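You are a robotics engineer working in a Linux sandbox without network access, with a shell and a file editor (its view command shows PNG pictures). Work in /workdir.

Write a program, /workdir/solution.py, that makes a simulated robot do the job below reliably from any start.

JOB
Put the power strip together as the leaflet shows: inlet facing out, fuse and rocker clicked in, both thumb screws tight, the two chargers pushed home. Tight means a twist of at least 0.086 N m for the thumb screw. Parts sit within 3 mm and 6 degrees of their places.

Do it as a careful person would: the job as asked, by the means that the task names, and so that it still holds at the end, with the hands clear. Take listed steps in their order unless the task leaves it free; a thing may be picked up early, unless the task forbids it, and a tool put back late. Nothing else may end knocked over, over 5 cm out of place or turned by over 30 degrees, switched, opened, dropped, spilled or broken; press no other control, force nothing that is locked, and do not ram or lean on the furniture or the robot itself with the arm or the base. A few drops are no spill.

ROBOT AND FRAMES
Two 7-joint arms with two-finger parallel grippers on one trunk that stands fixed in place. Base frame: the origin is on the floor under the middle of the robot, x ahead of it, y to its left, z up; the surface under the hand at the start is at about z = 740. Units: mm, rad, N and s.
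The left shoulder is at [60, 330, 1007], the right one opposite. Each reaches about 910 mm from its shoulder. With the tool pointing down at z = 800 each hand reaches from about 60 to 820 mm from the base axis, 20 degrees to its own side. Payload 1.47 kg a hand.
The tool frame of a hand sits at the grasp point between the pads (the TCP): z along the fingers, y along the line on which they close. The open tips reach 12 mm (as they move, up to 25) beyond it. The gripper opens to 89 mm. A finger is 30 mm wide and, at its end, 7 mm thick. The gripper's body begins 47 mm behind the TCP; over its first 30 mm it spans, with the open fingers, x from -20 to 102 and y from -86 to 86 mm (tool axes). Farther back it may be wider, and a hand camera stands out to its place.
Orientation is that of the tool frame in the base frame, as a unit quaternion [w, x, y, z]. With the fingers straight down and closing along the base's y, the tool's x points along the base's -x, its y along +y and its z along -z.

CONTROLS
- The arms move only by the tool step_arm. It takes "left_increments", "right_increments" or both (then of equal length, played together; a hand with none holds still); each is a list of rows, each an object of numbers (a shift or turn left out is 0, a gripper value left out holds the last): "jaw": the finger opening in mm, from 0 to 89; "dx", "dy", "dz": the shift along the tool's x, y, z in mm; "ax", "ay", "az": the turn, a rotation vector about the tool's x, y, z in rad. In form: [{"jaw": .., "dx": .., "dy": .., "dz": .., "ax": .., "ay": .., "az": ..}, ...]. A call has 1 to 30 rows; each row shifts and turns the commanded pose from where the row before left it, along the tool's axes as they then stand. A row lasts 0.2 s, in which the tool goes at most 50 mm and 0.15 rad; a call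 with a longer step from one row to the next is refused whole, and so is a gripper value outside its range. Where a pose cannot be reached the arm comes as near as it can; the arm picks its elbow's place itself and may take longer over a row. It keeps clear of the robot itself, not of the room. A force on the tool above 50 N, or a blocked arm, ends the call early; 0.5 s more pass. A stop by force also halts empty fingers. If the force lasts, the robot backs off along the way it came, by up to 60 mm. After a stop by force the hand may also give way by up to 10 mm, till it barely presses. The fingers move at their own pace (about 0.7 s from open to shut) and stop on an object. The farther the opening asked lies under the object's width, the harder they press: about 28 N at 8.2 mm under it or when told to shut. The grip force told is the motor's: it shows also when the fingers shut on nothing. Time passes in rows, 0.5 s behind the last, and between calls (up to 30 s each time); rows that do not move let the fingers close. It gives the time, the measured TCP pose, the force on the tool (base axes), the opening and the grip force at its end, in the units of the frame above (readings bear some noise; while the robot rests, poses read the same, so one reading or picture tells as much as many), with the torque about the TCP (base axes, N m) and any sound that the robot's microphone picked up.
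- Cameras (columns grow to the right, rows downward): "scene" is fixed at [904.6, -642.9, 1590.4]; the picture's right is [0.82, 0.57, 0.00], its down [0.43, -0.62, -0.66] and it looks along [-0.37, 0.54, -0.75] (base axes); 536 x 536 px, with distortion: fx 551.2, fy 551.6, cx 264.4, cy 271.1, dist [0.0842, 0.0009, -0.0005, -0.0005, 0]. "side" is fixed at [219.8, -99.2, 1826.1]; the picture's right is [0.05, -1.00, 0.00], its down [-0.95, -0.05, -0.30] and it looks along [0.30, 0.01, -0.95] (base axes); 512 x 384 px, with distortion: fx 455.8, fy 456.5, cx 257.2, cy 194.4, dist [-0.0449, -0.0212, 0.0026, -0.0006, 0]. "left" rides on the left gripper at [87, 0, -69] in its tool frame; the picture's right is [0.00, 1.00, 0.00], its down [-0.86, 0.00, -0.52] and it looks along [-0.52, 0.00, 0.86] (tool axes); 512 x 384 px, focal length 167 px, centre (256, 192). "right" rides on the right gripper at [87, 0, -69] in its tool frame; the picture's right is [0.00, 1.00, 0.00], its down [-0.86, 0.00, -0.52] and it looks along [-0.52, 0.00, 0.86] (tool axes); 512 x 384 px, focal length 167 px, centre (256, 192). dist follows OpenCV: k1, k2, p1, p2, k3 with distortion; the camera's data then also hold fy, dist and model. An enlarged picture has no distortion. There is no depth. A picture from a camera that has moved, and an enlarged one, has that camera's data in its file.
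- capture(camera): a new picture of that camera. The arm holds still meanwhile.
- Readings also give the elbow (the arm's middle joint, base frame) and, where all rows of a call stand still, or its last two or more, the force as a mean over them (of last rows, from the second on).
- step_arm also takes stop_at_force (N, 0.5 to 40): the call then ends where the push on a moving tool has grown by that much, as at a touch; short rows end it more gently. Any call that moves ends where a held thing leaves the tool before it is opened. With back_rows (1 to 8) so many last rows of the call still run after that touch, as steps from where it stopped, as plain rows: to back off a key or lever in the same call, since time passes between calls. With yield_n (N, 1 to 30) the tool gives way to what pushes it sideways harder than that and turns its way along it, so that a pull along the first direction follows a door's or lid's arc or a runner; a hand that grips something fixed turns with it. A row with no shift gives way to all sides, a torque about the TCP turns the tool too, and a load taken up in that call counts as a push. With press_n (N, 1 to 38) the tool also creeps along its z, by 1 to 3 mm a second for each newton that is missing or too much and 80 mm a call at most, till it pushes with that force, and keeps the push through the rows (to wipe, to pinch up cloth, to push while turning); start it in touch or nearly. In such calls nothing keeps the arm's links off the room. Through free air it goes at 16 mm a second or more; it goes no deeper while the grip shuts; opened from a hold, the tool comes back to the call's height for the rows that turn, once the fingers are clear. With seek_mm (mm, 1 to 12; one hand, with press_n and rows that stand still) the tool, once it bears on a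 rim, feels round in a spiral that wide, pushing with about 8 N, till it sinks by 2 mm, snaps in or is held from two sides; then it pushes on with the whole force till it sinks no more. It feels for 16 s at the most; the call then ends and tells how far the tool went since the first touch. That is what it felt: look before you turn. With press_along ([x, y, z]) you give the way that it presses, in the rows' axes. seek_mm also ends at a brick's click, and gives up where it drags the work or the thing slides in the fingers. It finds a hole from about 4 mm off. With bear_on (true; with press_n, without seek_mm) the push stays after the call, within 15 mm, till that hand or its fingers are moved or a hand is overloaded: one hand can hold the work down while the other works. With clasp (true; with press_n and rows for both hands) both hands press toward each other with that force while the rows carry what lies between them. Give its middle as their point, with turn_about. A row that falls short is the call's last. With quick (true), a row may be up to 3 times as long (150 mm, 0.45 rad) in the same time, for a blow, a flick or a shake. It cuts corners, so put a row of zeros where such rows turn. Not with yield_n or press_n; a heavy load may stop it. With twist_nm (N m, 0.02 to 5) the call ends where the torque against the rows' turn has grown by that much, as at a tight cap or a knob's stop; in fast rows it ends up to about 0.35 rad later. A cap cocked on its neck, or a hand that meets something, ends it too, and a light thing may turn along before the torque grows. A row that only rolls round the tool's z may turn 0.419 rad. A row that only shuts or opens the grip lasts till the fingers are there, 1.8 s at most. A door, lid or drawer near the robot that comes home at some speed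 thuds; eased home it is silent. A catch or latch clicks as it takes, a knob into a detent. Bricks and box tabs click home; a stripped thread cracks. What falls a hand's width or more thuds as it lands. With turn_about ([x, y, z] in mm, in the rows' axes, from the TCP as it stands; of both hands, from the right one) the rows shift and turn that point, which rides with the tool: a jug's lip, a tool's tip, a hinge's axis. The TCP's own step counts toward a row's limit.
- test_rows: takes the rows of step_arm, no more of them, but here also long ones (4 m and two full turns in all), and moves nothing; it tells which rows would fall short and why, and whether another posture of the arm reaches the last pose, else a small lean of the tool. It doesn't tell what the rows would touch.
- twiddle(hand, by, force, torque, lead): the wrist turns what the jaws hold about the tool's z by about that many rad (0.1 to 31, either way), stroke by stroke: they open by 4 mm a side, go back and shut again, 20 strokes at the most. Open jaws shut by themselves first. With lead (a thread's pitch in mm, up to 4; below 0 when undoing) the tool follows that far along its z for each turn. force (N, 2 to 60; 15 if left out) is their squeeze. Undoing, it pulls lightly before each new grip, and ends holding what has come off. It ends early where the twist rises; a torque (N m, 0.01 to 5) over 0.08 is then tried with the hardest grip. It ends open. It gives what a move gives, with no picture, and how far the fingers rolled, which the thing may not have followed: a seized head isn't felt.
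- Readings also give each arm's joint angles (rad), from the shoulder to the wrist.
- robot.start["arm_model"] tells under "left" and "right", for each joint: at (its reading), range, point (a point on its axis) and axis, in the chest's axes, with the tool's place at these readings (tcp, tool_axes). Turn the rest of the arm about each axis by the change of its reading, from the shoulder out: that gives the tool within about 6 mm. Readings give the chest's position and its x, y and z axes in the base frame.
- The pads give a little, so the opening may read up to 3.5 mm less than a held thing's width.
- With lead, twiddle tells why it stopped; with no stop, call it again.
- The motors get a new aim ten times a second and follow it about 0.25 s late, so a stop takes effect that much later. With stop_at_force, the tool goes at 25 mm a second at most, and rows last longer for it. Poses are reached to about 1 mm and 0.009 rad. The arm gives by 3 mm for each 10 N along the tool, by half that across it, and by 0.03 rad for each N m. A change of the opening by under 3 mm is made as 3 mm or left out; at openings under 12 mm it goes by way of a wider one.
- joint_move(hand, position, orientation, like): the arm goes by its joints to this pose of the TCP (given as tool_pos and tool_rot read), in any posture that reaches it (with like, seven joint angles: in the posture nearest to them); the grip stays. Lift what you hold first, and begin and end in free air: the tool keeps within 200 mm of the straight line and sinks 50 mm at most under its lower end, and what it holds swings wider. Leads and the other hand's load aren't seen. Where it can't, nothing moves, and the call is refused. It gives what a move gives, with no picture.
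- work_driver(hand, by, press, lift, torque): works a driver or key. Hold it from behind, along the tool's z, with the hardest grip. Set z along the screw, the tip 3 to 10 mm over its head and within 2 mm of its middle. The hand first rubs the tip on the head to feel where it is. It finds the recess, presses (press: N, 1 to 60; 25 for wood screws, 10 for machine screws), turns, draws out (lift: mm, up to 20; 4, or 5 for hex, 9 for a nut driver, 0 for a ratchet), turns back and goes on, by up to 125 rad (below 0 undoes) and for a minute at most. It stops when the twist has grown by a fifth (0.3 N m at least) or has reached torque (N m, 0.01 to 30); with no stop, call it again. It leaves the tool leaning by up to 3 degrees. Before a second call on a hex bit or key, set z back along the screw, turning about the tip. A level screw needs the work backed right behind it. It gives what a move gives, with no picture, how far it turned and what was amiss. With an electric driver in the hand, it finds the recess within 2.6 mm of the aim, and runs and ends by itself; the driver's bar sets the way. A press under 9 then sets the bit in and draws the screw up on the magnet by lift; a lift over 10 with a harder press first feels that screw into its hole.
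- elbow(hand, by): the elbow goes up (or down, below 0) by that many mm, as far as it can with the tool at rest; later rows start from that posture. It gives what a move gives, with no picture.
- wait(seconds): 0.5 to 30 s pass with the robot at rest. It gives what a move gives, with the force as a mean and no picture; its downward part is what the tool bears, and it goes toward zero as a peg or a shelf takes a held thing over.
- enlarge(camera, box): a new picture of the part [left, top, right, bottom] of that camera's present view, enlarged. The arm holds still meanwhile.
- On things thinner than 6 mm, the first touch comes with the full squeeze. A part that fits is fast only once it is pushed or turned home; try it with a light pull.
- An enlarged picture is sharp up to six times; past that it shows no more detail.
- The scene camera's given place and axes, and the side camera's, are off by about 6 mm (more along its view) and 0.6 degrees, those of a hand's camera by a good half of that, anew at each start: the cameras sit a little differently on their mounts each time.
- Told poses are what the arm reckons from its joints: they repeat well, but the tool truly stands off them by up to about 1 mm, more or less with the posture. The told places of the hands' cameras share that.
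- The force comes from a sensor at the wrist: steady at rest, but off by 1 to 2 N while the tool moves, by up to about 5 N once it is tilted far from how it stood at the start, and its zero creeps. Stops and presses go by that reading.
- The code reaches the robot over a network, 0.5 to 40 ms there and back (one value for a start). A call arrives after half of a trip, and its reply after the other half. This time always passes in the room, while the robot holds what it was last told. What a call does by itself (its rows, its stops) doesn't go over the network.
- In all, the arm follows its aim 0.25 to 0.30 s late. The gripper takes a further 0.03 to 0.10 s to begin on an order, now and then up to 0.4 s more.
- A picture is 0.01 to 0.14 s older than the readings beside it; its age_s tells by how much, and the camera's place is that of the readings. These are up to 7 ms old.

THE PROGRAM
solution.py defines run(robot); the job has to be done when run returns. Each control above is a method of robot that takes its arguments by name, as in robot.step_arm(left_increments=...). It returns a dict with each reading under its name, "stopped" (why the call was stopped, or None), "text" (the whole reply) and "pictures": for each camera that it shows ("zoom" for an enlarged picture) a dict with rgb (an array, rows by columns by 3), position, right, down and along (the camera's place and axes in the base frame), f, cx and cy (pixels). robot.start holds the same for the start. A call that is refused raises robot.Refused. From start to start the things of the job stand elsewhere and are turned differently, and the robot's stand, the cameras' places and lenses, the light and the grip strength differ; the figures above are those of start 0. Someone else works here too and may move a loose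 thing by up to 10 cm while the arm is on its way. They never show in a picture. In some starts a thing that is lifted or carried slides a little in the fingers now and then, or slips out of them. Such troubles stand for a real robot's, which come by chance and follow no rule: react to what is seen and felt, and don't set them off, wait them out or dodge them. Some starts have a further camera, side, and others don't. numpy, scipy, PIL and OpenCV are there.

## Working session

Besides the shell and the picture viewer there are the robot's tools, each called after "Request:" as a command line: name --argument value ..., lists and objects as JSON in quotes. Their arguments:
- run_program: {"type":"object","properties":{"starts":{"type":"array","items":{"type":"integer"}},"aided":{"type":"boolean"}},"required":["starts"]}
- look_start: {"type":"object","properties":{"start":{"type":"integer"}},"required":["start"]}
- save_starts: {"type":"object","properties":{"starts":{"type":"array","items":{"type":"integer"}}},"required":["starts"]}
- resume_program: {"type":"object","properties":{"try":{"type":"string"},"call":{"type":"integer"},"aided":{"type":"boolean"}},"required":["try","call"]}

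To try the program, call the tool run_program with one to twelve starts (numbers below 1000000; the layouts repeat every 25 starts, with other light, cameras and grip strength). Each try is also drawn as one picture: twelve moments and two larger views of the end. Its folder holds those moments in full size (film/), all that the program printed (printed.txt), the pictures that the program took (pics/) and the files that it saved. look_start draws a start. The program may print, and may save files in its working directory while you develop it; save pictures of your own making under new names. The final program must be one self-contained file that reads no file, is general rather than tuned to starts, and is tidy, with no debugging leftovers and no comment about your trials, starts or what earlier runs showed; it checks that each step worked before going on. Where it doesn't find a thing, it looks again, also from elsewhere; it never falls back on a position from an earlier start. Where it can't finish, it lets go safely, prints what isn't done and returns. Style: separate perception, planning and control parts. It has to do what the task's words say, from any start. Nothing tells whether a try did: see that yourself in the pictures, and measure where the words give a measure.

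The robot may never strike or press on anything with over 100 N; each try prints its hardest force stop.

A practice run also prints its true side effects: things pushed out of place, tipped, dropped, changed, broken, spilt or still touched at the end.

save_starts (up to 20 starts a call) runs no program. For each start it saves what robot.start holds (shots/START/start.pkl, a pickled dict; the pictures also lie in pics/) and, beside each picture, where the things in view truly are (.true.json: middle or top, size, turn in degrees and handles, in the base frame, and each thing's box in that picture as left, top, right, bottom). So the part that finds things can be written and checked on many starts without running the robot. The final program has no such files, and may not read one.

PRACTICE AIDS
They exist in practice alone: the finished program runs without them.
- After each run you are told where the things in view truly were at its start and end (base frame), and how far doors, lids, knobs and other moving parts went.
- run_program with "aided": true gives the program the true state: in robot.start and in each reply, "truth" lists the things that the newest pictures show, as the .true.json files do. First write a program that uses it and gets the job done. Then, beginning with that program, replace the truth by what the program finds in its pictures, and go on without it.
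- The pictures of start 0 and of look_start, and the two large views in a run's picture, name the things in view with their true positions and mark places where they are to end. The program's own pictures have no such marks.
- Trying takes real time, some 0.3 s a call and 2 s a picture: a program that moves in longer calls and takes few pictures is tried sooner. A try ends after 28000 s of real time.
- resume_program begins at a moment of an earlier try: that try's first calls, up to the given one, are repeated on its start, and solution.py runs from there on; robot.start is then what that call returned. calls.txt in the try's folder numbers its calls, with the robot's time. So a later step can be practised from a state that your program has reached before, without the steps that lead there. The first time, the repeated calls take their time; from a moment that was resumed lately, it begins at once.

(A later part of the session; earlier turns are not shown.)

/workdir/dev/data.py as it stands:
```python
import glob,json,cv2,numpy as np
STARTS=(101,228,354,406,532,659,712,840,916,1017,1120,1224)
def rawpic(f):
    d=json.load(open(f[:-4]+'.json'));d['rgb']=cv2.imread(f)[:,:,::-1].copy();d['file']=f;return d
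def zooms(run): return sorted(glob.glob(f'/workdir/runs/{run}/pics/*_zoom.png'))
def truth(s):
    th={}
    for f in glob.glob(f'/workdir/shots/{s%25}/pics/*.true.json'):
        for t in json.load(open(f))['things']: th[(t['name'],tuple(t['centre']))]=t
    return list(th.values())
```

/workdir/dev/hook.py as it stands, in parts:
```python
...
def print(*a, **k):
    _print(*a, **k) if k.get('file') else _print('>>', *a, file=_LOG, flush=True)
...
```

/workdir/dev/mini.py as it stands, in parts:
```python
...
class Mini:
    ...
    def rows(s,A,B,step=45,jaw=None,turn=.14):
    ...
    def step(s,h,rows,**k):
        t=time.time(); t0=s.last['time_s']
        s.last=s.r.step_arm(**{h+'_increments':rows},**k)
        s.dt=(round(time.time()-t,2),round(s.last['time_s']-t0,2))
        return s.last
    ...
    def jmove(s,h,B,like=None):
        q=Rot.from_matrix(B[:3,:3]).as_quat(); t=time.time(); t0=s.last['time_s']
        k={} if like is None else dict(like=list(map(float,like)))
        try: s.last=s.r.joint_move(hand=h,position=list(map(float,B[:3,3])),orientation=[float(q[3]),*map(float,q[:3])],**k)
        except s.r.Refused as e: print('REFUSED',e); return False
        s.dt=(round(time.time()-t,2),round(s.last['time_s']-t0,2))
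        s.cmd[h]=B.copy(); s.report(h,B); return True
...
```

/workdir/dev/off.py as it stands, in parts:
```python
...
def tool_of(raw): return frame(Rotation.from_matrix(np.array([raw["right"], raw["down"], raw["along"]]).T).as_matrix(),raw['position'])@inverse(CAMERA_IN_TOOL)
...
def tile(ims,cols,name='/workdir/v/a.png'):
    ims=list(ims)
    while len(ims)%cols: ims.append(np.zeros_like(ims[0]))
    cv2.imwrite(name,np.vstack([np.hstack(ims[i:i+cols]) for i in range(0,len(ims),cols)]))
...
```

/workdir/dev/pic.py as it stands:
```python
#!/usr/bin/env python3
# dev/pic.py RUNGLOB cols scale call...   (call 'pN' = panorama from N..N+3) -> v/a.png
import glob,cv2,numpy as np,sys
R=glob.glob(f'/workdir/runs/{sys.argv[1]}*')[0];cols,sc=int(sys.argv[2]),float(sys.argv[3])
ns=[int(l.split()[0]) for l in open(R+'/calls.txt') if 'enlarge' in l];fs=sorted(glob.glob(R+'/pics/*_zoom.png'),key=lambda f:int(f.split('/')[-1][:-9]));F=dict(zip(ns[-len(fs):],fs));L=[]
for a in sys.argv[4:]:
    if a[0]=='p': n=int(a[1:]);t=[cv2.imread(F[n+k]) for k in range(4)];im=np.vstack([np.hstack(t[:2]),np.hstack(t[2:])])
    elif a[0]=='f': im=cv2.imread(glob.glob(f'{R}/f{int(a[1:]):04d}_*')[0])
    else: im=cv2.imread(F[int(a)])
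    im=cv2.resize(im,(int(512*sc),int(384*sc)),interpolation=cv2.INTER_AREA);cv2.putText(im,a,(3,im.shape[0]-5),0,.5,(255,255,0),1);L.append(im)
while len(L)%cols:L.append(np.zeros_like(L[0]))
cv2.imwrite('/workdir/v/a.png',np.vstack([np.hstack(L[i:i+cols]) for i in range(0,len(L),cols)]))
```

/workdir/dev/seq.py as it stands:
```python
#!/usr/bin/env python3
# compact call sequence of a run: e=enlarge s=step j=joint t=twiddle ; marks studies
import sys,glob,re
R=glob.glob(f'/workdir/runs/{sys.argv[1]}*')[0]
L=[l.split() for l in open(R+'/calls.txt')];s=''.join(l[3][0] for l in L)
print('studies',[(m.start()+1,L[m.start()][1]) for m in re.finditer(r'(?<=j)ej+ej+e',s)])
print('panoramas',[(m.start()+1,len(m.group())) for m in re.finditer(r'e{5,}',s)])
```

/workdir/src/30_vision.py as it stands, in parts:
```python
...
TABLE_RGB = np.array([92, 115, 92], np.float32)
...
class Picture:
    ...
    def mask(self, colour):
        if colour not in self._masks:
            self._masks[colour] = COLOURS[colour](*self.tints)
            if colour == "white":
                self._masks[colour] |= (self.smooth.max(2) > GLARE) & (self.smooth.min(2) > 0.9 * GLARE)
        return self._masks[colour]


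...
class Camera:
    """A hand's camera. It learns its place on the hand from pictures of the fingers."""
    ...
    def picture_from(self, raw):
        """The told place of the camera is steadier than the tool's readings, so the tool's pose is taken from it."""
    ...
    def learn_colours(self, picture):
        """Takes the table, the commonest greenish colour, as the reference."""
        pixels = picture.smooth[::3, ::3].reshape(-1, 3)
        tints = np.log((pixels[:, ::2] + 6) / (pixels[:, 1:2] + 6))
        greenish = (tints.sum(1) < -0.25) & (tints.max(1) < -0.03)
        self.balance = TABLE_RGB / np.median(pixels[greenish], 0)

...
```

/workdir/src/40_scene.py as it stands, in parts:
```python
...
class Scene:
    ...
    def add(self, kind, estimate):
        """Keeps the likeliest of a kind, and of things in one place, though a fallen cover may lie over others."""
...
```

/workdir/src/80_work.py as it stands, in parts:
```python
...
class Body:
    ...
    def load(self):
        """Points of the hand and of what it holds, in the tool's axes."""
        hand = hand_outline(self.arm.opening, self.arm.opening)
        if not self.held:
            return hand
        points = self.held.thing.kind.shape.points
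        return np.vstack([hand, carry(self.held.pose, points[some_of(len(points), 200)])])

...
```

Request:
run_program --starts '[1637,1638,1639,1640,1641,1642,1643,1644,1645,1646,1647,1648]'

```text
start 1637: the program ran to its end; ended at 1308 s after 799 calls; force stops 0; side effects: none; picture: runs/041_start1637/film.png
truly, at the start (base frame, mm): copper earth bar middle [609.0, 280.0, 755.0], turned 91.0 degrees; brass contact rail middle [652.0, 192.0, 758.0], turned 85.0 degrees; brass contact rail middle [745.0, 232.0, 750.0], turned -65.0 degrees; mains inlet middle [486.0, 62.0, 752.0], turned 142.0 degrees; switch block middle [527.0, -38.0, 759.0], turned -30.0 degrees; socket cup middle [585.0, -465.0, 758.0], turned 138.0 degrees; socket cup middle [737.0, -485.0, 758.0], turned -89.0 degrees; socket cup middle [551.0, -249.0, 758.0], turned -12.0 degrees; socket cup middle [549.0, -333.0, 758.0], turned -14.0 degrees; strip cover middle [774.0, -268.0, 756.0], turned -74.0 degrees; cartridge fuse middle [476.0, -220.0, 743.0], turned -97.0 degrees; red rocker middle [571.0, -399.0, 748.0], turned -176.0 degrees; thumb screw middle [748.0, -9.0, 749.0], turned 143.0 degrees; thumb screw middle [572.0, -152.0, 749.0], turned -43.0 degrees; green charger middle [800.0, -53.0, 758.0], turned -149.0 degrees; yellow charger middle [483.0, -121.0, 758.0], turned -83.0 degrees
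truly, at the end (base frame, mm): copper earth bar middle [635.0, -218.0, 762.0], turned 90.0 degrees; brass contact rail middle [625.0, -218.0, 763.0], turned -90.0 degrees; brass contact rail middle [644.0, -218.0, 763.0], turned -90.0 degrees; mains inlet middle [634.0, -35.0, 765.0], turned -90.0 degrees; switch block middle [634.0, -103.0, 772.0], turned 90.0 degrees; socket cup middle [634.0, -242.0, 771.0], turned -90.0 degrees; socket cup middle [634.0, -287.0, 771.0], turned 90.0 degrees; socket cup middle [634.0, -195.0, 771.0], turned 90.0 degrees; socket cup middle [634.0, -149.0, 771.0], turned 90.0 degrees; strip cover middle [634.0, -179.0, 775.0], turned -90.0 degrees; cartridge fuse middle [635.0, -75.0, 766.0], turned -90.0 degrees; red rocker middle [634.0, -103.0, 793.0], turned -91.0 degrees; thumb screw middle [634.0, -53.0, 792.0], turned 133.0 degrees; thumb screw middle [635.0, -324.0, 792.0], turned -45.0 degrees; green charger middle [633.0, -149.0, 792.0], turned 90.0 degrees; yellow charger middle [633.0, -242.0, 792.0], turned -90.0 degrees
switch block: a part isn't where it was
cover: the part slipped from the fingers
The power strip is assembled.

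start 1638: the program ran to its end; ended at 1214 s after 656 calls; force stops 0; side effects: none; picture: runs/041_start1638/film.png
truly, at the start (base frame, mm): copper earth bar middle [625.0, 290.0, 757.0], turned -90.0 degrees; brass contact rail middle [652.0, 329.0, 758.0], turned 87.0 degrees; brass contact rail middle [686.0, 164.0, 750.0], turned -178.0 degrees; mains inlet middle [483.0, 287.0, 752.0], turned -9.0 degrees; switch block middle [474.0, 350.0, 759.0], turned -48.0 degrees; socket cup middle [529.0, -89.0, 758.0], turned 89.0 degrees; socket cup middle [542.0, -395.0, 758.0], turned -175.0 degrees; socket cup middle [540.0, -268.0, 758.0], turned 108.0 degrees; socket cup middle [689.0, -298.0, 758.0], turned -85.0 degrees; strip cover middle [731.0, -84.0, 756.0], turned -90.0 degrees; cartridge fuse middle [520.0, -30.0, 753.0], turned -90.0 degrees; red rocker middle [520.0, 53.0, 748.0], turned -62.0 degrees; thumb screw middle [534.0, 410.0, 749.0], turned 49.0 degrees; thumb screw middle [776.0, 297.0, 749.0], turned -56.0 degrees; green charger middle [489.0, 126.0, 758.0], turned 70.0 degrees; yellow charger middle [607.0, 475.0, 758.0], turned -114.0 degrees
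truly, at the end (base frame, mm): copper earth bar middle [635.0, -69.0, 762.0], turned 90.0 degrees; brass contact rail middle [625.0, -69.0, 763.0], turned 90.0 degrees; brass contact rail middle [644.0, -69.0, 763.0], turned -90.0 degrees; mains inlet middle [634.0, 115.0, 765.0], turned -90.0 degrees; switch block middle [634.0, 46.0, 772.0], turned 90.0 degrees; socket cup middle [634.0, -92.0, 771.0], turned -90.0 degrees; socket cup middle [634.0, -138.0, 771.0], turned 90.0 degrees; socket cup middle [634.0, 0.0, 771.0], turned -90.0 degrees; socket cup middle [634.0, -46.0, 771.0], turned 90.0 degrees; strip cover middle [634.0, -30.0, 775.0], turned -90.0 degrees; cartridge fuse middle [635.0, 74.0, 766.0], turned 90.0 degrees; red rocker middle [634.0, 46.0, 793.0], turned 90.0 degrees; thumb screw middle [634.0, -175.0, 792.0], turned -74.0 degrees; thumb screw middle [634.0, 96.0, 792.0], turned 96.0 degrees; green charger middle [633.0, 0.0, 792.0], turned 90.0 degrees; yellow charger middle [634.0, -92.0, 792.0], turned 90.0 degrees
The power strip is assembled.

start 1639: the program ran to its end; ended at 1346 s after 725 calls; force stops 0; side effects: none; picture: runs/041_start1639/film.png
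truly, at the start (base frame, mm): copper earth bar middle [524.0, 185.0, 757.0], turned -90.0 degrees; brass contact rail middle [367.0, 64.0, 750.0], turned -97.0 degrees; brass contact rail middle [611.0, 135.0, 758.0], turned 94.0 degrees; mains inlet middle [373.0, -285.0, 752.0], turned -14.0 degrees; switch block middle [470.0, -312.0, 759.0], turned 109.0 degrees; socket cup middle [432.0, -455.0, 758.0], turned 6.0 degrees; socket cup middle [559.0, -561.0, 758.0], turned -5.0 degrees; socket cup middle [449.0, -248.0, 758.0], turned -38.0 degrees; socket cup middle [501.0, -429.0, 758.0], turned -129.0 degrees; strip cover middle [640.0, -137.0, 756.0], turned -95.0 degrees; cartridge fuse middle [414.0, -53.0, 743.0], turned -84.0 degrees; red rocker middle [462.0, -83.0, 748.0], turned -144.0 degrees; thumb screw middle [529.0, 311.0, 749.0], turned -94.0 degrees; thumb screw middle [705.0, 55.0, 749.0], turned 120.0 degrees; green charger middle [429.0, 312.0, 758.0], turned 12.0 degrees; yellow charger middle [390.0, 225.0, 758.0], turned 94.0 degrees
truly, at the end (base frame, mm): copper earth bar middle [535.0, -169.0, 762.0], turned 90.0 degrees; brass contact rail middle [544.0, -169.0, 763.0], turned -90.0 degrees; brass contact rail middle [525.0, -169.0, 763.0], turned -90.0 degrees; mains inlet middle [534.0, 14.0, 765.0], turned -90.0 degrees; switch block middle [535.0, -55.0, 772.0], turned -90.0 degrees; socket cup middle [535.0, -238.0, 771.0], turned -90.0 degrees; socket cup middle [534.0, -100.0, 771.0], turned 90.0 degrees; socket cup middle [534.0, -146.0, 771.0], turned 90.0 degrees; socket cup middle [534.0, -192.0, 771.0], turned 90.0 degrees; strip cover middle [535.0, -130.0, 775.0], turned -90.0 degrees; cartridge fuse middle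 [534.0, -26.0, 766.0], turned -90.0 degrees; red rocker middle [535.0, -55.0, 793.0], turned -90.0 degrees; thumb screw middle [535.0, -4.0, 792.0], turned 63.0 degrees; thumb screw middle [535.0, -275.0, 792.0], turned 152.0 degrees; green charger middle [534.0, -100.0, 792.0], turned -90.0 degrees; yellow charger middle [534.0, -192.0, 792.0], turned 90.0 degrees
The power strip is assembled.

start 1640: the program ran to its end; ended at 1475 s after 831 calls; force stops 0; side effects: none; picture: runs/041_start1640/film.png
truly, at the start (base frame, mm): copper earth bar middle [675.0, 190.0, 757.0], turned -90.0 degrees; brass contact rail middle [719.0, 190.0, 758.0], turned -90.0 degrees; brass contact rail middle [759.0, 160.0, 758.0], turned -103.0 degrees; mains inlet middle [640.0, 355.0, 752.0], turned -67.0 degrees; switch block middle [591.0, -46.0, 759.0], turned 39.0 degrees; socket cup middle [835.0, -403.0, 758.0], turned -99.0 degrees; socket cup middle [571.0, -432.0, 758.0], turned 125.0 degrees; socket cup middle [671.0, -373.0, 758.0], turned -180.0 degrees; socket cup middle [592.0, -318.0, 758.0], turned -83.0 degrees; strip cover middle [841.0, -22.0, 756.0], turned 92.0 degrees; cartridge fuse middle [546.0, -96.0, 743.0], turned -80.0 degrees; red rocker middle [527.0, -180.0, 748.0], turned 156.0 degrees; thumb screw middle [657.0, 180.0, 757.0], turned 83.0 degrees; thumb screw middle [754.0, -44.0, 749.0], turned 21.0 degrees; green charger middle [627.0, 64.0, 763.0], turned -160.0 degrees; yellow charger middle [521.0, 171.0, 758.0], turned -106.0 degrees
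truly, at the end (base frame, mm): copper earth bar middle [685.0, -169.0, 762.0], turned -90.0 degrees; brass contact rail middle [675.0, -169.0, 763.0], turned -90.0 degrees; brass contact rail middle [694.0, -169.0, 763.0], turned -90.0 degrees; mains inlet middle [684.0, 14.0, 765.0], turned -90.0 degrees; switch block middle [684.0, -54.0, 772.0], turned -90.0 degrees; socket cup middle [684.0, -238.0, 771.0], turned 90.0 degrees; socket cup middle [684.0, -101.0, 771.0], turned -90.0 degrees; socket cup middle [684.0, -192.0, 771.0], turned 90.0 degrees; socket cup middle [684.0, -146.0, 771.0], turned 90.0 degrees; strip cover middle [684.0, -130.0, 775.0], turned -90.0 degrees; cartridge fuse middle [685.0, -26.0, 766.0], turned -90.0 degrees; red rocker middle [684.0, -54.0, 793.0], turned -90.0 degrees; thumb screw middle [685.0, -275.0, 792.0], turned -90.0 degrees; thumb screw middle [684.0, -4.0, 792.0], turned -163.0 degrees; green charger middle [683.0, -101.0, 792.0], turned 90.0 degrees; yellow charger middle [684.0, -193.0, 792.0], turned -90.0 degrees
socket cup: the part slipped from the fingers
socket cup: a part isn't where it was
The power strip is assembled.

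start 1641: the program ran to its end; ended at 1262 s after 653 calls; force stops 0; side effects: none; picture: runs/041_start1641/film.png
truly, at the start (base frame, mm): copper earth bar middle [701.0, 327.0, 743.0], turned 90.0 degrees; brass contact rail middle [619.0, 290.0, 758.0], turned -90.0 degrees; brass contact rail middle [615.0, 156.0, 750.0], turned -180.0 degrees; mains inlet middle [454.0, -207.0, 752.0], turned -143.0 degrees; switch block middle [435.0, 54.0, 759.0], turned -53.0 degrees; socket cup middle [554.0, -244.0, 758.0], turned 129.0 degrees; socket cup middle [615.0, -329.0, 758.0], turned -91.0 degrees; socket cup middle [504.0, -339.0, 758.0], turned 21.0 degrees; socket cup middle [493.0, -140.0, 758.0], turned 46.0 degrees; strip cover middle [700.0, -107.0, 756.0], turned -87.0 degrees; cartridge fuse middle [428.0, 10.0, 743.0], turned -110.0 degrees; red rocker middle [517.0, 101.0, 748.0], turned -65.0 degrees; thumb screw middle [767.0, 92.0, 749.0], turned -40.0 degrees; thumb screw middle [565.0, 272.0, 757.0], turned -11.0 degrees; green charger middle [548.0, 452.0, 758.0], turned -93.0 degrees; yellow charger middle [446.0, 388.0, 758.0], turned 148.0 degrees
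truly, at the end (base frame, mm): copper earth bar middle [584.0, -69.0, 762.0], turned -90.0 degrees; brass contact rail middle [594.0, -69.0, 763.0], turned -90.0 degrees; brass contact rail middle [575.0, -69.0, 763.0], turned -90.0 degrees; mains inlet middle [584.0, 114.0, 765.0], turned -90.0 degrees; switch block middle [584.0, 46.0, 772.0], turned 90.0 degrees; socket cup middle [584.0, 0.0, 771.0], turned -90.0 degrees; socket cup middle [584.0, -46.0, 771.0], turned 90.0 degrees; socket cup middle [584.0, -138.0, 771.0], turned -90.0 degrees; socket cup middle [584.0, -92.0, 771.0], turned -90.0 degrees; strip cover middle [584.0, -30.0, 775.0], turned -90.0 degrees; cartridge fuse middle [585.0, 74.0, 766.0], turned 90.0 degrees; red rocker middle [584.0, 46.0, 793.0], turned -91.0 degrees; thumb screw middle [584.0, 96.0, 792.0], turned -135.0 degrees; thumb screw middle [584.0, -175.0, 792.0], turned -116.0 degrees; green charger middle [583.0, 0.0, 792.0], turned 90.0 degrees; yellow charger middle [583.0, -92.0, 792.0], turned 90.0 degrees
The power strip is assembled.

start 1642: the program ran to its end; ended at 3120 s after 1681 calls; force stops 0; side effects: none; picture: runs/041_start1642/film.png
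truly, at the start (base frame, mm): copper earth bar middle [577.0, 17.0, 749.0], turned 7.0 degrees; brass contact rail middle [569.0, 140.0, 758.0], turned -90.0 degrees; brass contact rail middle [492.0, 270.0, 756.0], turned -76.0 degrees; mains inlet middle [371.0, 95.0, 752.0], turned 70.0 degrees; switch block middle [461.0, -113.0, 759.0], turned -105.0 degrees; socket cup middle [411.0, -624.0, 758.0], turned 81.0 degrees; socket cup middle [415.0, -317.0, 758.0], turned 4.0 degrees; socket cup middle [556.0, -485.0, 758.0], turned 18.0 degrees; socket cup middle [470.0, -486.0, 758.0], turned -167.0 degrees; strip cover middle [634.0, -194.0, 756.0], turned -98.0 degrees; cartridge fuse middle [419.0, -162.0, 743.0], turned -93.0 degrees; red rocker middle [402.0, -57.0, 748.0], turned -106.0 degrees; thumb screw middle [601.0, 126.0, 757.0], turned -87.0 degrees; thumb screw middle [348.0, -196.0, 749.0], turned -33.0 degrees; green charger middle [688.0, 109.0, 758.0], turned -112.0 degrees; yellow charger middle [389.0, 242.0, 758.0], turned -55.0 degrees
truly, at the end (base frame, mm): copper earth bar middle [577.0, 17.0, 749.0], turned 7.0 degrees; brass contact rail middle [569.0, 140.0, 758.0], turned -90.0 degrees; brass contact rail middle [492.0, 270.0, 756.0], turned -76.0 degrees; mains inlet middle [371.0, 95.0, 752.0], turned 70.0 degrees; switch block middle [461.0, -113.0, 759.0], turned -105.0 degrees; socket cup middle [411.0, -624.0, 758.0], turned 81.0 degrees; socket cup middle [415.0, -317.0, 758.0], turned 4.0 degrees; socket cup middle [556.0, -485.0, 758.0], turned 18.0 degrees; socket cup middle [470.0, -486.0, 758.0], turned -167.0 degrees; strip cover middle [634.0, -194.0, 756.0], turned -98.0 degrees; cartridge fuse middle [419.0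, -162.0, 743.0], turned -93.0 degrees; red rocker middle [402.0, -57.0, 748.0], turned -106.0 degrees; thumb screw middle [601.0, 126.0, 757.0], turned -87.0 degrees; thumb screw middle [348.0, -196.0, 749.0], turned -33.0 degrees; green charger middle [688.0, 109.0, 758.0], turned -112.0 degrees; yellow charger middle [389.0, 242.0, 758.0], turned -55.0 degrees
earth bar: a part isn't where it was
earth bar: a part isn't where it was
earth bar: a part isn't where it was
earth bar: a part isn't where it was
earth bar: a part isn't where it was
earth bar: a part isn't where it was
earth bar: a part isn't where it was
earth bar: a part isn't where it was
earth bar: a part isn't where it was
earth bar: a part isn't where it was
Giving up: a part isn't where it was
Not done: earth bar, rail, rail, fuse, switch block, inlet, socket cup, socket cup, socket cup, socket cup, cover, rocker, thumb screw, thumb screw, green charger, yellow charger

start 1643: the program ran to its end; ended at 1252 s after 695 calls; force stops 0; side effects: none; picture: runs/041_start1643/film.png
truly, at the start (base frame, mm): copper earth bar middle [510.0, 115.0, 749.0], turned -172.0 degrees; brass contact rail middle [619.0, 240.0, 758.0], turned -90.0 degrees; brass contact rail middle [736.0, 261.0, 755.0], turned -175.0 degrees; mains inlet middle [783.0, -33.0, 752.0], turned -170.0 degrees; switch block middle [443.0, -232.0, 759.0], turned -173.0 degrees; socket cup middle [784.0, -353.0, 758.0], turned 87.0 degrees; socket cup middle [508.0, -281.0, 758.0], turned 141.0 degrees; socket cup middle [550.0, -470.0, 758.0], turned 86.0 degrees; socket cup middle [457.0, -384.0, 758.0], turned 169.0 degrees; strip cover middle [698.0, -97.0, 756.0], turned -92.0 degrees; cartridge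 fuse middle [448.0, -151.0, 743.0], turned -95.0 degrees; red rocker middle [519.0, -55.0, 748.0], turned -65.0 degrees; thumb screw middle [442.0, 66.0, 749.0], turned 75.0 degrees; thumb screw middle [694.0, 326.0, 749.0], turned 98.0 degrees; green charger middle [575.0, 368.0, 758.0], turned 9.0 degrees; yellow charger middle [461.0, 199.0, 759.0], turned 137.0 degrees
truly, at the end (base frame, mm): copper earth bar middle [584.0, -119.0, 762.0], turned 90.0 degrees; brass contact rail middle [594.0, -119.0, 763.0], turned 90.0 degrees; brass contact rail middle [575.0, -119.0, 763.0], turned 90.0 degrees; mains inlet middle [585.0, 65.0, 765.0], turned -90.0 degrees; switch block middle [584.0, -4.0, 772.0], turned 90.0 degrees; socket cup middle [585.0, -188.0, 771.0], turned -90.0 degrees; socket cup middle [584.0, -96.0, 771.0], turned -90.0 degrees; socket cup middle [584.0, -142.0, 771.0], turned -90.0 degrees; socket cup middle [584.0, -50.0, 771.0], turned -90.0 degrees; strip cover middle [584.0, -80.0, 775.0], turned -90.0 degrees; cartridge fuse middle [585.0, 24.0, 766.0], turned -90.0 degrees; red rocker middle [584.0, -4.0, 793.0], turned 89.0 degrees; thumb screw middle [585.0, 46.0, 792.0], turned 157.0 degrees; thumb screw middle [585.0, -225.0, 792.0], turned -95.0 degrees; green charger middle [584.0, -50.0, 792.0], turned 90.0 degrees; yellow charger middle [584.0, -141.0, 792.0], turned 90.0 degrees
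The power strip is assembled.

start 1644: the program ran to its end; ended at 1225 s after 642 calls; force stops 0; side effects: none; picture: runs/041_start1644/film.png
truly, at the start (base frame, mm): copper earth bar middle [710.0, 211.0, 749.0], turned 90.0 degrees; brass contact rail middle [644.0, 93.0, 758.0], turned 91.0 degrees; brass contact rail middle [775.0, 137.0, 750.0], turned -116.0 degrees; mains inlet middle [473.0, -51.0, 752.0], turned 102.0 degrees; switch block middle [664.0, -246.0, 759.0], turned 82.0 degrees; socket cup middle [616.0, -417.0, 758.0], turned -3.0 degrees; socket cup middle [629.0, -553.0, 758.0], turned -98.0 degrees; socket cup middle [791.0, -496.0, 758.0], turned -79.0 degrees; socket cup middle [685.0, -359.0, 758.0], turned -141.0 degrees; strip cover middle [740.0, -152.0, 756.0], turned -91.0 degrees; cartridge fuse middle [464.0, -208.0, 743.0], turned -104.0 degrees; red rocker middle [439.0, 63.0, 748.0], turned -127.0 degrees; thumb screw middle [653.0, -103.0, 749.0], turned 38.0 degrees; thumb screw middle [411.0, -47.0, 749.0], turned -36.0 degrees; green charger middle [433.0, 154.0, 758.0], turned 23.0 degrees; yellow charger middle [615.0, 310.0, 758.0], turned 87.0 degrees
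truly, at the end (base frame, mm): copper earth bar middle [585.0, -169.0, 762.0], turned 90.0 degrees; brass contact rail middle [594.0, -169.0, 763.0], turned -90.0 degrees; brass contact rail middle [575.0, -169.0, 763.0], turned -90.0 degrees; mains inlet middle [584.0, 14.0, 765.0], turned -90.0 degrees; switch block middle [585.0, -54.0, 772.0], turned -90.0 degrees; socket cup middle [585.0, -192.0, 771.0], turned -90.0 degrees; socket cup middle [585.0, -100.0, 771.0], turned 90.0 degrees; socket cup middle [584.0, -238.0, 771.0], turned 90.0 degrees; socket cup middle [584.0, -146.0, 771.0], turned 90.0 degrees; strip cover middle [584.0, -130.0, 775.0], turned -90.0 degrees; cartridge fuse middle [585.0, -26.0, 766.0], turned -90.0 degrees; red rocker middle [585.0, -54.0, 793.0], turned 88.0 degrees; thumb screw middle [585.0, -275.0, 792.0], turned -58.0 degrees; thumb screw middle [584.0, -4.0, 792.0], turned -163.0 degrees; green charger middle [584.0, -100.0, 792.0], turned 90.0 degrees; yellow charger middle [584.0, -192.0, 792.0], turned 90.0 degrees
socket cup: a part isn't where it was
The power strip is assembled.

start 1645: the program ran to its end; ended at 1117 s after 624 calls; force stops 0; side effects: none; picture: runs/041_start1645/film.png
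truly, at the start (base frame, mm): copper earth bar middle [575.0, 140.0, 757.0], turned -90.0 degrees; brass contact rail middle [619.0, 140.0, 758.0], turned -90.0 degrees; brass contact rail middle [759.0, 101.0, 750.0], turned 76.0 degrees; mains inlet middle [426.0, 248.0, 752.0], turned 114.0 degrees; switch block middle [433.0, 35.0, 759.0], turned 79.0 degrees; socket cup middle [768.0, -477.0, 758.0], turned 143.0 degrees; socket cup middle [546.0, -410.0, 758.0], turned -49.0 degrees; socket cup middle [659.0, -369.0, 758.0], turned 16.0 degrees; socket cup middle [450.0, -379.0, 758.0], turned -70.0 degrees; strip cover middle [738.0, -259.0, 756.0], turned -90.0 degrees; cartridge fuse middle [474.0, -80.0, 743.0], turned -113.0 degrees; red rocker middle [489.0, -284.0, 748.0], turned 21.0 degrees; thumb screw middle [418.0, -184.0, 749.0], turned 26.0 degrees; thumb screw middle [649.0, -247.0, 749.0], turned -125.0 degrees; green charger middle [660.0, 153.0, 766.0], turned -117.0 degrees; yellow charger middle [436.0, 168.0, 758.0], turned 96.0 degrees
truly, at the end (base frame, mm): copper earth bar middle [585.0, -219.0, 762.0], turned 90.0 degrees; brass contact rail middle [594.0, -219.0, 763.0], turned 90.0 degrees; brass contact rail middle [575.0, -219.0, 763.0], turned 90.0 degrees; mains inlet middle [584.0, -35.0, 765.0], turned -90.0 degrees; switch block middle [584.0, -104.0, 772.0], turned -90.0 degrees; socket cup middle [584.0, -288.0, 771.0], turned 90.0 degrees; socket cup middle [584.0, -150.0, 771.0], turned 90.0 degrees; socket cup middle [584.0, -241.0, 771.0], turned -90.0 degrees; socket cup middle [584.0, -196.0, 771.0], turned 90.0 degrees; strip cover middle [585.0, -179.0, 775.0], turned -90.0 degrees; cartridge fuse middle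 [585.0, -76.0, 767.0], turned -90.0 degrees; red rocker middle [584.0, -104.0, 793.0], turned -90.0 degrees; thumb screw middle [585.0, -325.0, 792.0], turned -86.0 degrees; thumb screw middle [585.0, -54.0, 792.0], turned 122.0 degrees; green charger middle [584.0, -150.0, 791.0], turned 90.0 degrees; yellow charger middle [584.0, -241.0, 791.0], turned 90.0 degrees
The power strip is assembled.

start 1646: the program ran to its end; ended at 1186 s after 604 calls; force stops 0; side effects: none; picture: runs/041_start1646/film.png
truly, at the start (base frame, mm): copper earth bar middle [625.0, 290.0, 757.0], turned -90.0 degrees; brass contact rail middle [692.0, 297.0, 758.0], turned -86.0 degrees; brass contact rail middle [654.0, 175.0, 750.0], turned 179.0 degrees; mains inlet middle [807.0, 53.0, 752.0], turned -178.0 degrees; switch block middle [491.0, 49.0, 759.0], turned 105.0 degrees; socket cup middle [585.0, -288.0, 758.0], turned -68.0 degrees; socket cup middle [544.0, -164.0, 758.0], turned 95.0 degrees; socket cup middle [694.0, -293.0, 758.0], turned -10.0 degrees; socket cup middle [537.0, -375.0, 758.0], turned -127.0 degrees; strip cover middle [733.0, -76.0, 756.0], turned -84.0 degrees; cartridge fuse middle [501.0, -82.0, 743.0], turned -111.0 degrees; red rocker middle [563.0, -75.0, 748.0], turned 65.0 degrees; thumb screw middle [500.0, 151.0, 749.0], turned -49.0 degrees; thumb screw middle [579.0, 432.0, 749.0], turned -172.0 degrees; green charger middle [826.0, 231.0, 758.0], turned -113.0 degrees; yellow charger middle [503.0, 404.0, 758.0], turned 53.0 degrees
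truly, at the end (base frame, mm): copper earth bar middle [635.0, -69.0, 762.0], turned 90.0 degrees; brass contact rail middle [644.0, -69.0, 763.0], turned -90.0 degrees; brass contact rail middle [625.0, -69.0, 763.0], turned 90.0 degrees; mains inlet middle [635.0, 114.0, 765.0], turned -90.0 degrees; switch block middle [634.0, 46.0, 772.0], turned -90.0 degrees; socket cup middle [634.0, -46.0, 771.0], turned 90.0 degrees; socket cup middle [634.0, -93.0, 771.0], turned -90.0 degrees; socket cup middle [634.0, 0.0, 771.0], turned 90.0 degrees; socket cup middle [634.0, -138.0, 771.0], turned 90.0 degrees; strip cover middle [634.0, -31.0, 775.0], turned -90.0 degrees; cartridge fuse middle [635.0, 74.0, 766.0], turned 90.0 degrees; red rocker middle [634.0, 46.0, 793.0], turned 90.0 degrees; thumb screw middle [634.0, 96.0, 792.0], turned 169.0 degrees; thumb screw middle [634.0, -175.0, 792.0], turned 180.0 degrees; green charger middle [634.0, 0.0, 792.0], turned -90.0 degrees; yellow charger middle [633.0, -93.0, 792.0], turned 90.0 degrees
The power strip is assembled.

start 1647: the program ran to its end; ended at 1424 s after 765 calls; force stops 0; side effects: none; picture: runs/041_start1647/film.png
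truly, at the start (base frame, mm): copper earth bar middle [508.0, 330.0, 755.0], turned 94.0 degrees; brass contact rail middle [596.0, 188.0, 758.0], turned -92.0 degrees; brass contact rail middle [785.0, 223.0, 750.0], turned -146.0 degrees; mains inlet middle [387.0, 15.0, 752.0], turned 51.0 degrees; switch block middle [387.0, -283.0, 759.0], turned -151.0 degrees; socket cup middle [447.0, -505.0, 758.0], turned -148.0 degrees; socket cup middle [548.0, -405.0, 758.0], turned 4.0 degrees; socket cup middle [532.0, -549.0, 758.0], turned -162.0 degrees; socket cup middle [406.0, -353.0, 758.0], turned 48.0 degrees; strip cover middle [669.0, -130.0, 756.0], turned -91.0 degrees; cartridge fuse middle [437.0, -242.0, 743.0], turned -82.0 degrees; red rocker middle [436.0, 58.0, 748.0], turned 109.0 degrees; thumb screw middle [342.0, 41.0, 749.0], turned 106.0 degrees; thumb screw middle [605.0, -163.0, 749.0], turned 18.0 degrees; green charger middle [398.0, 190.0, 758.0], turned 78.0 degrees; yellow charger middle [401.0, -67.0, 758.0], turned -5.0 degrees
truly, at the end (base frame, mm): copper earth bar middle [534.0, -169.0, 762.0], turned -90.0 degrees; brass contact rail middle [525.0, -169.0, 763.0], turned 90.0 degrees; brass contact rail middle [544.0, -169.0, 763.0], turned -90.0 degrees; mains inlet middle [534.0, 15.0, 765.0], turned -90.0 degrees; switch block middle [534.0, -54.0, 772.0], turned 90.0 degrees; socket cup middle [534.0, -99.0, 771.0], turned 90.0 degrees; socket cup middle [534.0, -237.0, 771.0], turned -90.0 degrees; socket cup middle [534.0, -191.0, 771.0], turned 90.0 degrees; socket cup middle [534.0, -146.0, 771.0], turned -90.0 degrees; strip cover middle [534.0, -130.0, 775.0], turned -90.0 degrees; cartridge fuse middle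 [535.0, -26.0, 766.0], turned 90.0 degrees; red rocker middle [534.0, -54.0, 793.0], turned 89.0 degrees; thumb screw middle [534.0, -4.0, 792.0], turned -59.0 degrees; thumb screw middle [535.0, -275.0, 792.0], turned -75.0 degrees; green charger middle [534.0, -99.0, 792.0], turned 90.0 degrees; yellow charger middle [534.0, -191.0, 792.0], turned -90.0 degrees
rocker: the fingers shut to 0.0 mm, not on the rocker
yellow charger: the hand met something on its way down
The power strip is assembled.

start 1648: the program ran to its end; ended at 1118 s after 588 calls; force stops 0; side effects: none; picture: runs/041_start1648/film.png
truly, at the start (base frame, mm): copper earth bar middle [588.0, 275.0, 756.0], turned -86.0 degrees; brass contact rail middle [726.0, 146.0, 750.0], turned -97.0 degrees; brass contact rail middle [663.0, 140.0, 758.0], turned -90.0 degrees; mains inlet middle [495.0, -103.0, 752.0], turned 27.0 degrees; switch block middle [748.0, 3.0, 759.0], turned -113.0 degrees; socket cup middle [826.0, -464.0, 758.0], turned -153.0 degrees; socket cup middle [465.0, -503.0, 758.0], turned 78.0 degrees; socket cup middle [616.0, -468.0, 758.0], turned -32.0 degrees; socket cup middle [522.0, -384.0, 758.0], turned 29.0 degrees; strip cover middle [713.0, -204.0, 756.0], turned -96.0 degrees; cartridge fuse middle [432.0, -119.0, 743.0], turned -80.0 degrees; red rocker middle [430.0, -296.0, 748.0], turned 116.0 degrees; thumb screw middle [486.0, -230.0, 749.0], turned 123.0 degrees; thumb screw middle [687.0, 4.0, 749.0], turned -149.0 degrees; green charger middle [406.0, 136.0, 758.0], turned -180.0 degrees; yellow charger middle [459.0, 303.0, 758.0], turned -137.0 degrees
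truly, at the end (base frame, mm): copper earth bar middle [584.0, -219.0, 762.0], turned 90.0 degrees; brass contact rail middle [575.0, -219.0, 763.0], turned 90.0 degrees; brass contact rail middle [594.0, -219.0, 763.0], turned 90.0 degrees; mains inlet middle [584.0, -36.0, 765.0], turned -90.0 degrees; switch block middle [584.0, -104.0, 772.0], turned -90.0 degrees; socket cup middle [584.0, -288.0, 771.0], turned -90.0 degrees; socket cup middle [584.0, -196.0, 771.0], turned -90.0 degrees; socket cup middle [585.0, -150.0, 771.0], turned 90.0 degrees; socket cup middle [585.0, -242.0, 771.0], turned -90.0 degrees; strip cover middle [584.0, -180.0, 775.0], turned -90.0 degrees; cartridge fuse middle [584.0, -76.0, 766.0], turned 90.0 degrees; red rocker middle [584.0, -104.0, 793.0], turned -89.0 degrees; thumb screw middle [584.0, -54.0, 792.0], turned 165.0 degrees; thumb screw middle [585.0, -325.0, 792.0], turned 153.0 degrees; green charger middle [584.0, -150.0, 792.0], turned -90.0 degrees; yellow charger middle [584.0, -242.0, 792.0], turned -90.0 degrees
The power strip is assembled.
```

```bash
cd /workdir && python dev/seq.py '041*1642' | cut -c1-700; awk '$1>=140 && $1<=330' runs/041_start1642/calls.txt | awk '{printf "%s%s ", $1, $4}' | sed 's/step_arm/s/g; s/joint_move/j/g; s/enlarge//g' | cut -c1-1200
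```

```text
studies [(214, '139.1'), (245, '180.7'), (253, '213.2'), (259, '243.3'), (265, '264.2'), (272, '282.3'), (278, '299.3'), (331, '356.6'), (339, '388.4'), (345, '417.9'), (351, '438.2'), (358, '457.2'), (385, '498.3'), (391, '526.3'), (414, '570.3'), (480, '646.4'), (488, '677.8'), (494, '706.2'), (500, '727.1'), (507, '747.3'), (533, '783.7'), (539, '810.8'), (545, '829.1'), (569, '873.9'), (576, '902.5'), (642, '965.7'), (650, '996.8'), (656, '1023.6'), (662, '1044.1'), (669, '1062.4'), (696, '1102.8'), (702, '1130.5'), (708, '1151.5'), (731, '1199.0'), (796, '1278.5'), (804, '1310.0'), (810, '1338.8'), (816, '1360.5'), (823, '1378.7'), (849, '1416.7'), (855, '1446.2'), (878, '1491.9'), (944
panoramas [(27, 30), (58, 15), (75, 10), (86, 8), (105, 6), (112, 6), (119, 6), (126, 16), (143, 11), (155, 13), (169, 6), (176, 6), (183, 6), (190, 12), (203, 9), (220, 23), (286, 12), (300, 10), (313, 16), (365, 18), (399, 12), (421, 11), (437, 11), (450, 9), (462, 16), (514, 17), (553, 13), (582, 10), (597, 13), (612, 9), (624, 16), (676, 18), (716, 12), (738, 10), (753, 11), (766, 9), (778, 16), (830, 17), (863, 12), (885, 10), (900, 12), (914, 9), (926, 16), (978, 18), (1020, 12), (1042, 10), (1057, 11), (1070, 9), (1082, 16), (1129, 16), (1169, 12), (1191, 10), (1206, 12), (1220, 9), (1232, 15), (1292, 17), (1325, 12), (1347, 10), (1362, 12), (1376, 9), (1388, 16), (1446, 18), (1486, 1
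140 141 142j 143 144 145 146 147 148 149 150 151 152 153 154j 155 156 157 158 159 160 161 162 163 164 165 166 167 168j 169 170 171 172 173 174 175j 176 177 178 179 180 181 182j 183 184 185 186 187 188 189j 190 191 192 193 194 195 196 197 198 199 200 201 202j 203 204 205 206 207 208 209 210 211 212j 213j 214 215j 216 217j 218 219j 220 221 222 223 224 225 226 227 228 229 230 231 232 233 234 235 236 237 238 239 240 241 242 243j 244j 245 246j 247 248j 249 250j 251j 252j 253 254j 255 256j 257 258j 259 260j 261 262j 263 264j 265 266j 267 268j 269 270j 271j 272 273j 274 275j 276 277j 278 279j 280 281j 282 283j 284 285j 286 287 288 289 290 291 292 293 294 295 296 297 298s 299j 300 301 302 303 304 305 306 307 308 309 310j 311j 312j 313 314 315 316 317 318 319 320 321 322 323 324 325 326 327 328 329j 330j 
```

```bash
cd /workdir && python dev/pic.py '041*1642' 5 0.62 p220 214 216 245 253 259 265 272 278 p286 224 226 228 230 232 234 236 238 240 242
```

```text
(no output)
```

View /workdir/v/a.png

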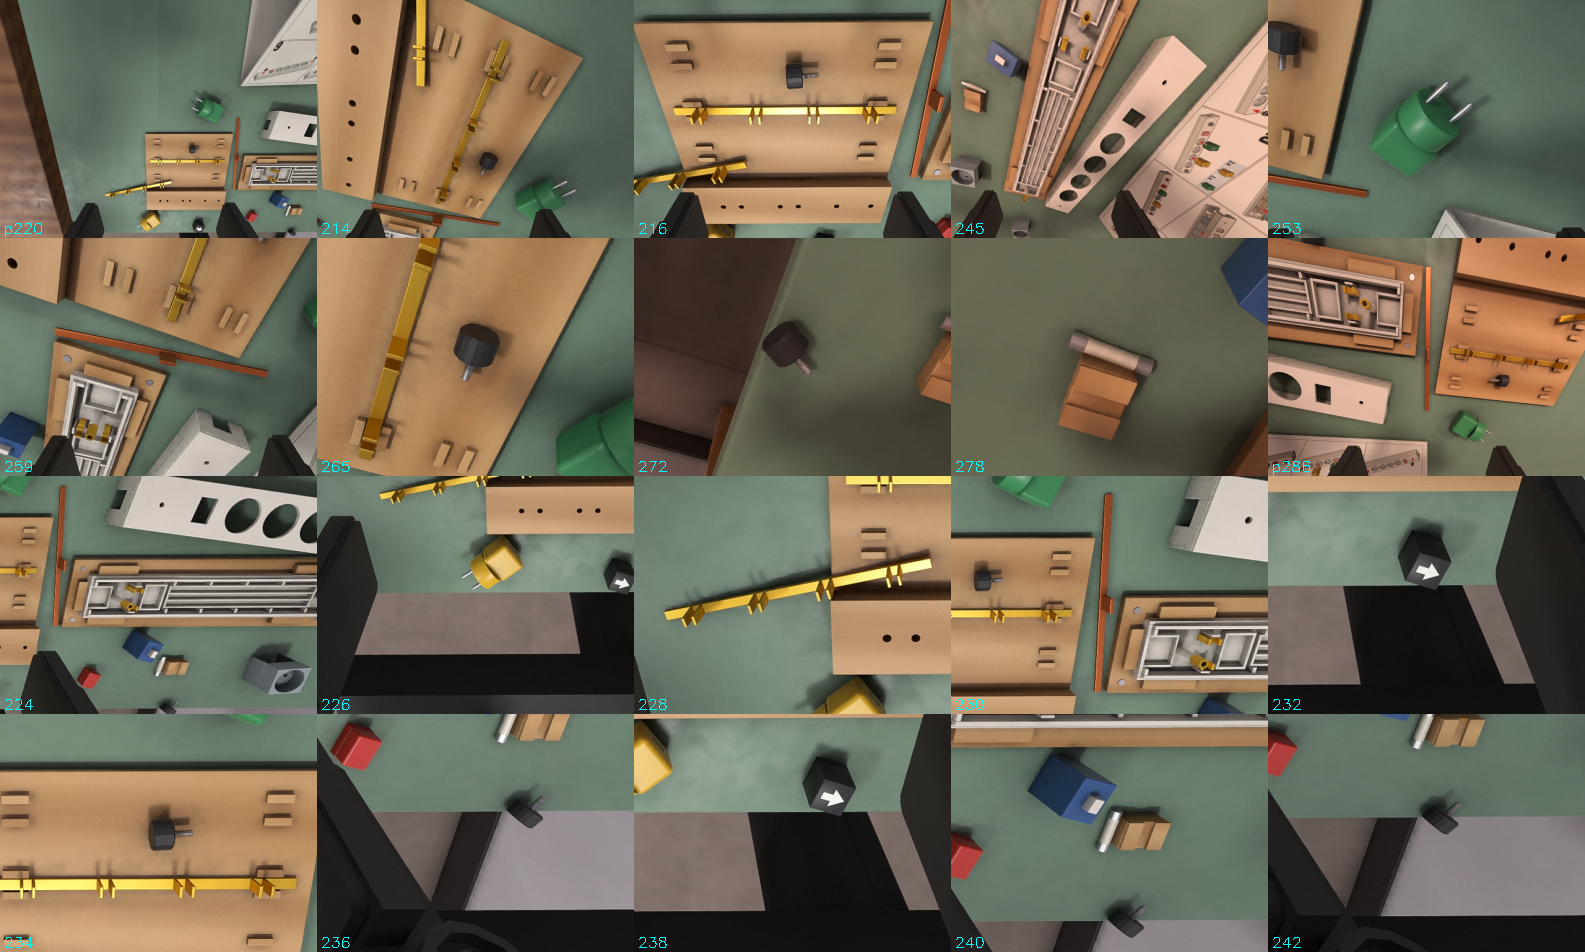

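```bash
cd /workdir && cat > dev/cast.py <<'E'
exec(open('/workdir/dev/off.py').read())
ims=[];seen=set();out=[]
for R in sorted(glob.glob('/workdir/runs/0*'))[::-1]+sorted(glob.glob('/workdir/shots/*')):
    s=int(R.split('start')[-1].split('/')[-1])
    for h in ('left','right'):
        f=glob.glob(f'{R}/pics/000_{h}.png')
        if f and (s,h) not in seen: seen.add((s,h));out.append((s,h,f[0]))
print(len(out));pickle.dump(out,open('/tmp/casts.pkl','wb'))
E
python dev/cast.py; ls runs/041_start1642/pics | head -12 | tr '\n' ' '; ls shots | wc -l; ls shots/$(ls shots | head -1)/*| head; python dev/pic.py '041*1642' 3 0.9 1 13 14 2>&1 | tail -1; head -26 runs/041_start1642/calls.txt | awk '{printf "%s%s ", $1, substr($4,1,1)}'
```

```text
150
000_left.json 000_left.png 000_right.json 000_right.png 000_scene.json 000_scene.png 000_side.json 000_side.png 001_zoom.json 001_zoom.png 002_zoom.json 002_zoom.png 25
shots/0/start.pkl

shots/0/pics:
000_left.json
000_left.png
000_left.true.json
000_right.json
000_right.png
000_right.true.json
000_scene.json
1e 2e 3e 4s 5e 6e 7s 8e 9e 10s 11e 12s 13e 14e 15e 16s 17e 18e 19s 20e 21e 22s 23e 24s 25j 26j 
```

```bash
cd /workdir && cat > dev/cast2.py <<'E'
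exec(open('/workdir/dev/off.py').read())
L=pickle.load(open('/tmp/casts.pkl','rb'));rows=[]
for s,h,f in L:
    raw=rawpic(f);c=Camera(None,NS(hand=h,opening=88.8,pose=tool_of(raw)));p=c.picture_from(raw);c.learn_colours(p);t=TABLE_RGB/c.balance
    p=c.picture_from(raw);m=p.mask('table')
    rows.append((np.log((t[0]+6)/(t[1]+6)),np.log((t[2]+6)/(t[1]+6)),t[1],m.mean(),s,h,f))
A=np.array([r[:4] for r in rows]);print(np.percentile(A,(0,5,50,95,100),axis=0))
for k,sg in ((0,-1),(1,-1),(3,1)):
    print([(r[4],r[5][0],*np.round(r[:4],2).tolist()) for r in sorted(rows,key=lambda r:sg*r[k])[:5]])
ims=[]
for r in [r for r in rows if r[4]==1642]:
    raw=rawpic(r[6]);c=Camera(None,NS(hand=r[5],opening=88.8,pose=tool_of(raw)));c.learn_colours(c.picture_from(raw));p=c.picture_from(raw);print(r)
    ims+=[p.rgb[:,:,::-1],p.rgb[:,:,::-1]*p.mask('table')[...,None]]
tile(ims,2)
E
python dev/cast2.py
```

```text
[[ -0.31  -0.39  83.18   0.  ]
 [ -0.2   -0.21  97.38   0.15]
 [ -0.16  -0.16 123.17   0.22]
 [ -0.11  -0.12 150.15   0.4 ]
 [ -0.03  -0.06 171.62   0.47]]
[(1590, 'r', -0.03, -0.25, 137.69, 0.14), (1558, 'l', -0.05, -0.24, 89.62, 0.3), (1587, 'r', -0.08, -0.2, 118.68, 0.19), (14, 'r', -0.09, -0.2, 111.88, 0.46), (8, 'l', -0.1, -0.21, 112.21, 0.36)]
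[(20, 'l', -0.27, -0.06, 132.13, 0.27), (15, 'l', -0.23, -0.09, 130.0, 0.14), (12, 'l', -0.19, -0.1, 113.24, 0.16), (20, 'r', -0.18, -0.11, 113.82, 0.27), (7, 'r', -0.2, -0.11, 133.1, 0.16)]
[(1642, 'r', -0.31, -0.39, 96.59, 0.0), (15, 'l', -0.23, -0.09, 130.0, 0.14), (1590, 'r', -0.03, -0.25, 137.69, 0.14), (1, 'l', -0.15, -0.17, 136.26, 0.14), (1532, 'l', -0.18, -0.17, 123.69, 0.14)]
(np.float32(-0.17466533), np.float32(-0.13686629), np.float32(117.52624), np.float64(0.24376424153645834), 1642, 'left', '/workdir/runs/041_start1642/pics/000_left.png')
(np.float32(-0.3068071), np.float32(-0.39401525), np.float32(96.59408), np.float64(0.0006561279296875), 1642, 'right', '/workdir/runs/041_start1642/pics/000_right.png')
```

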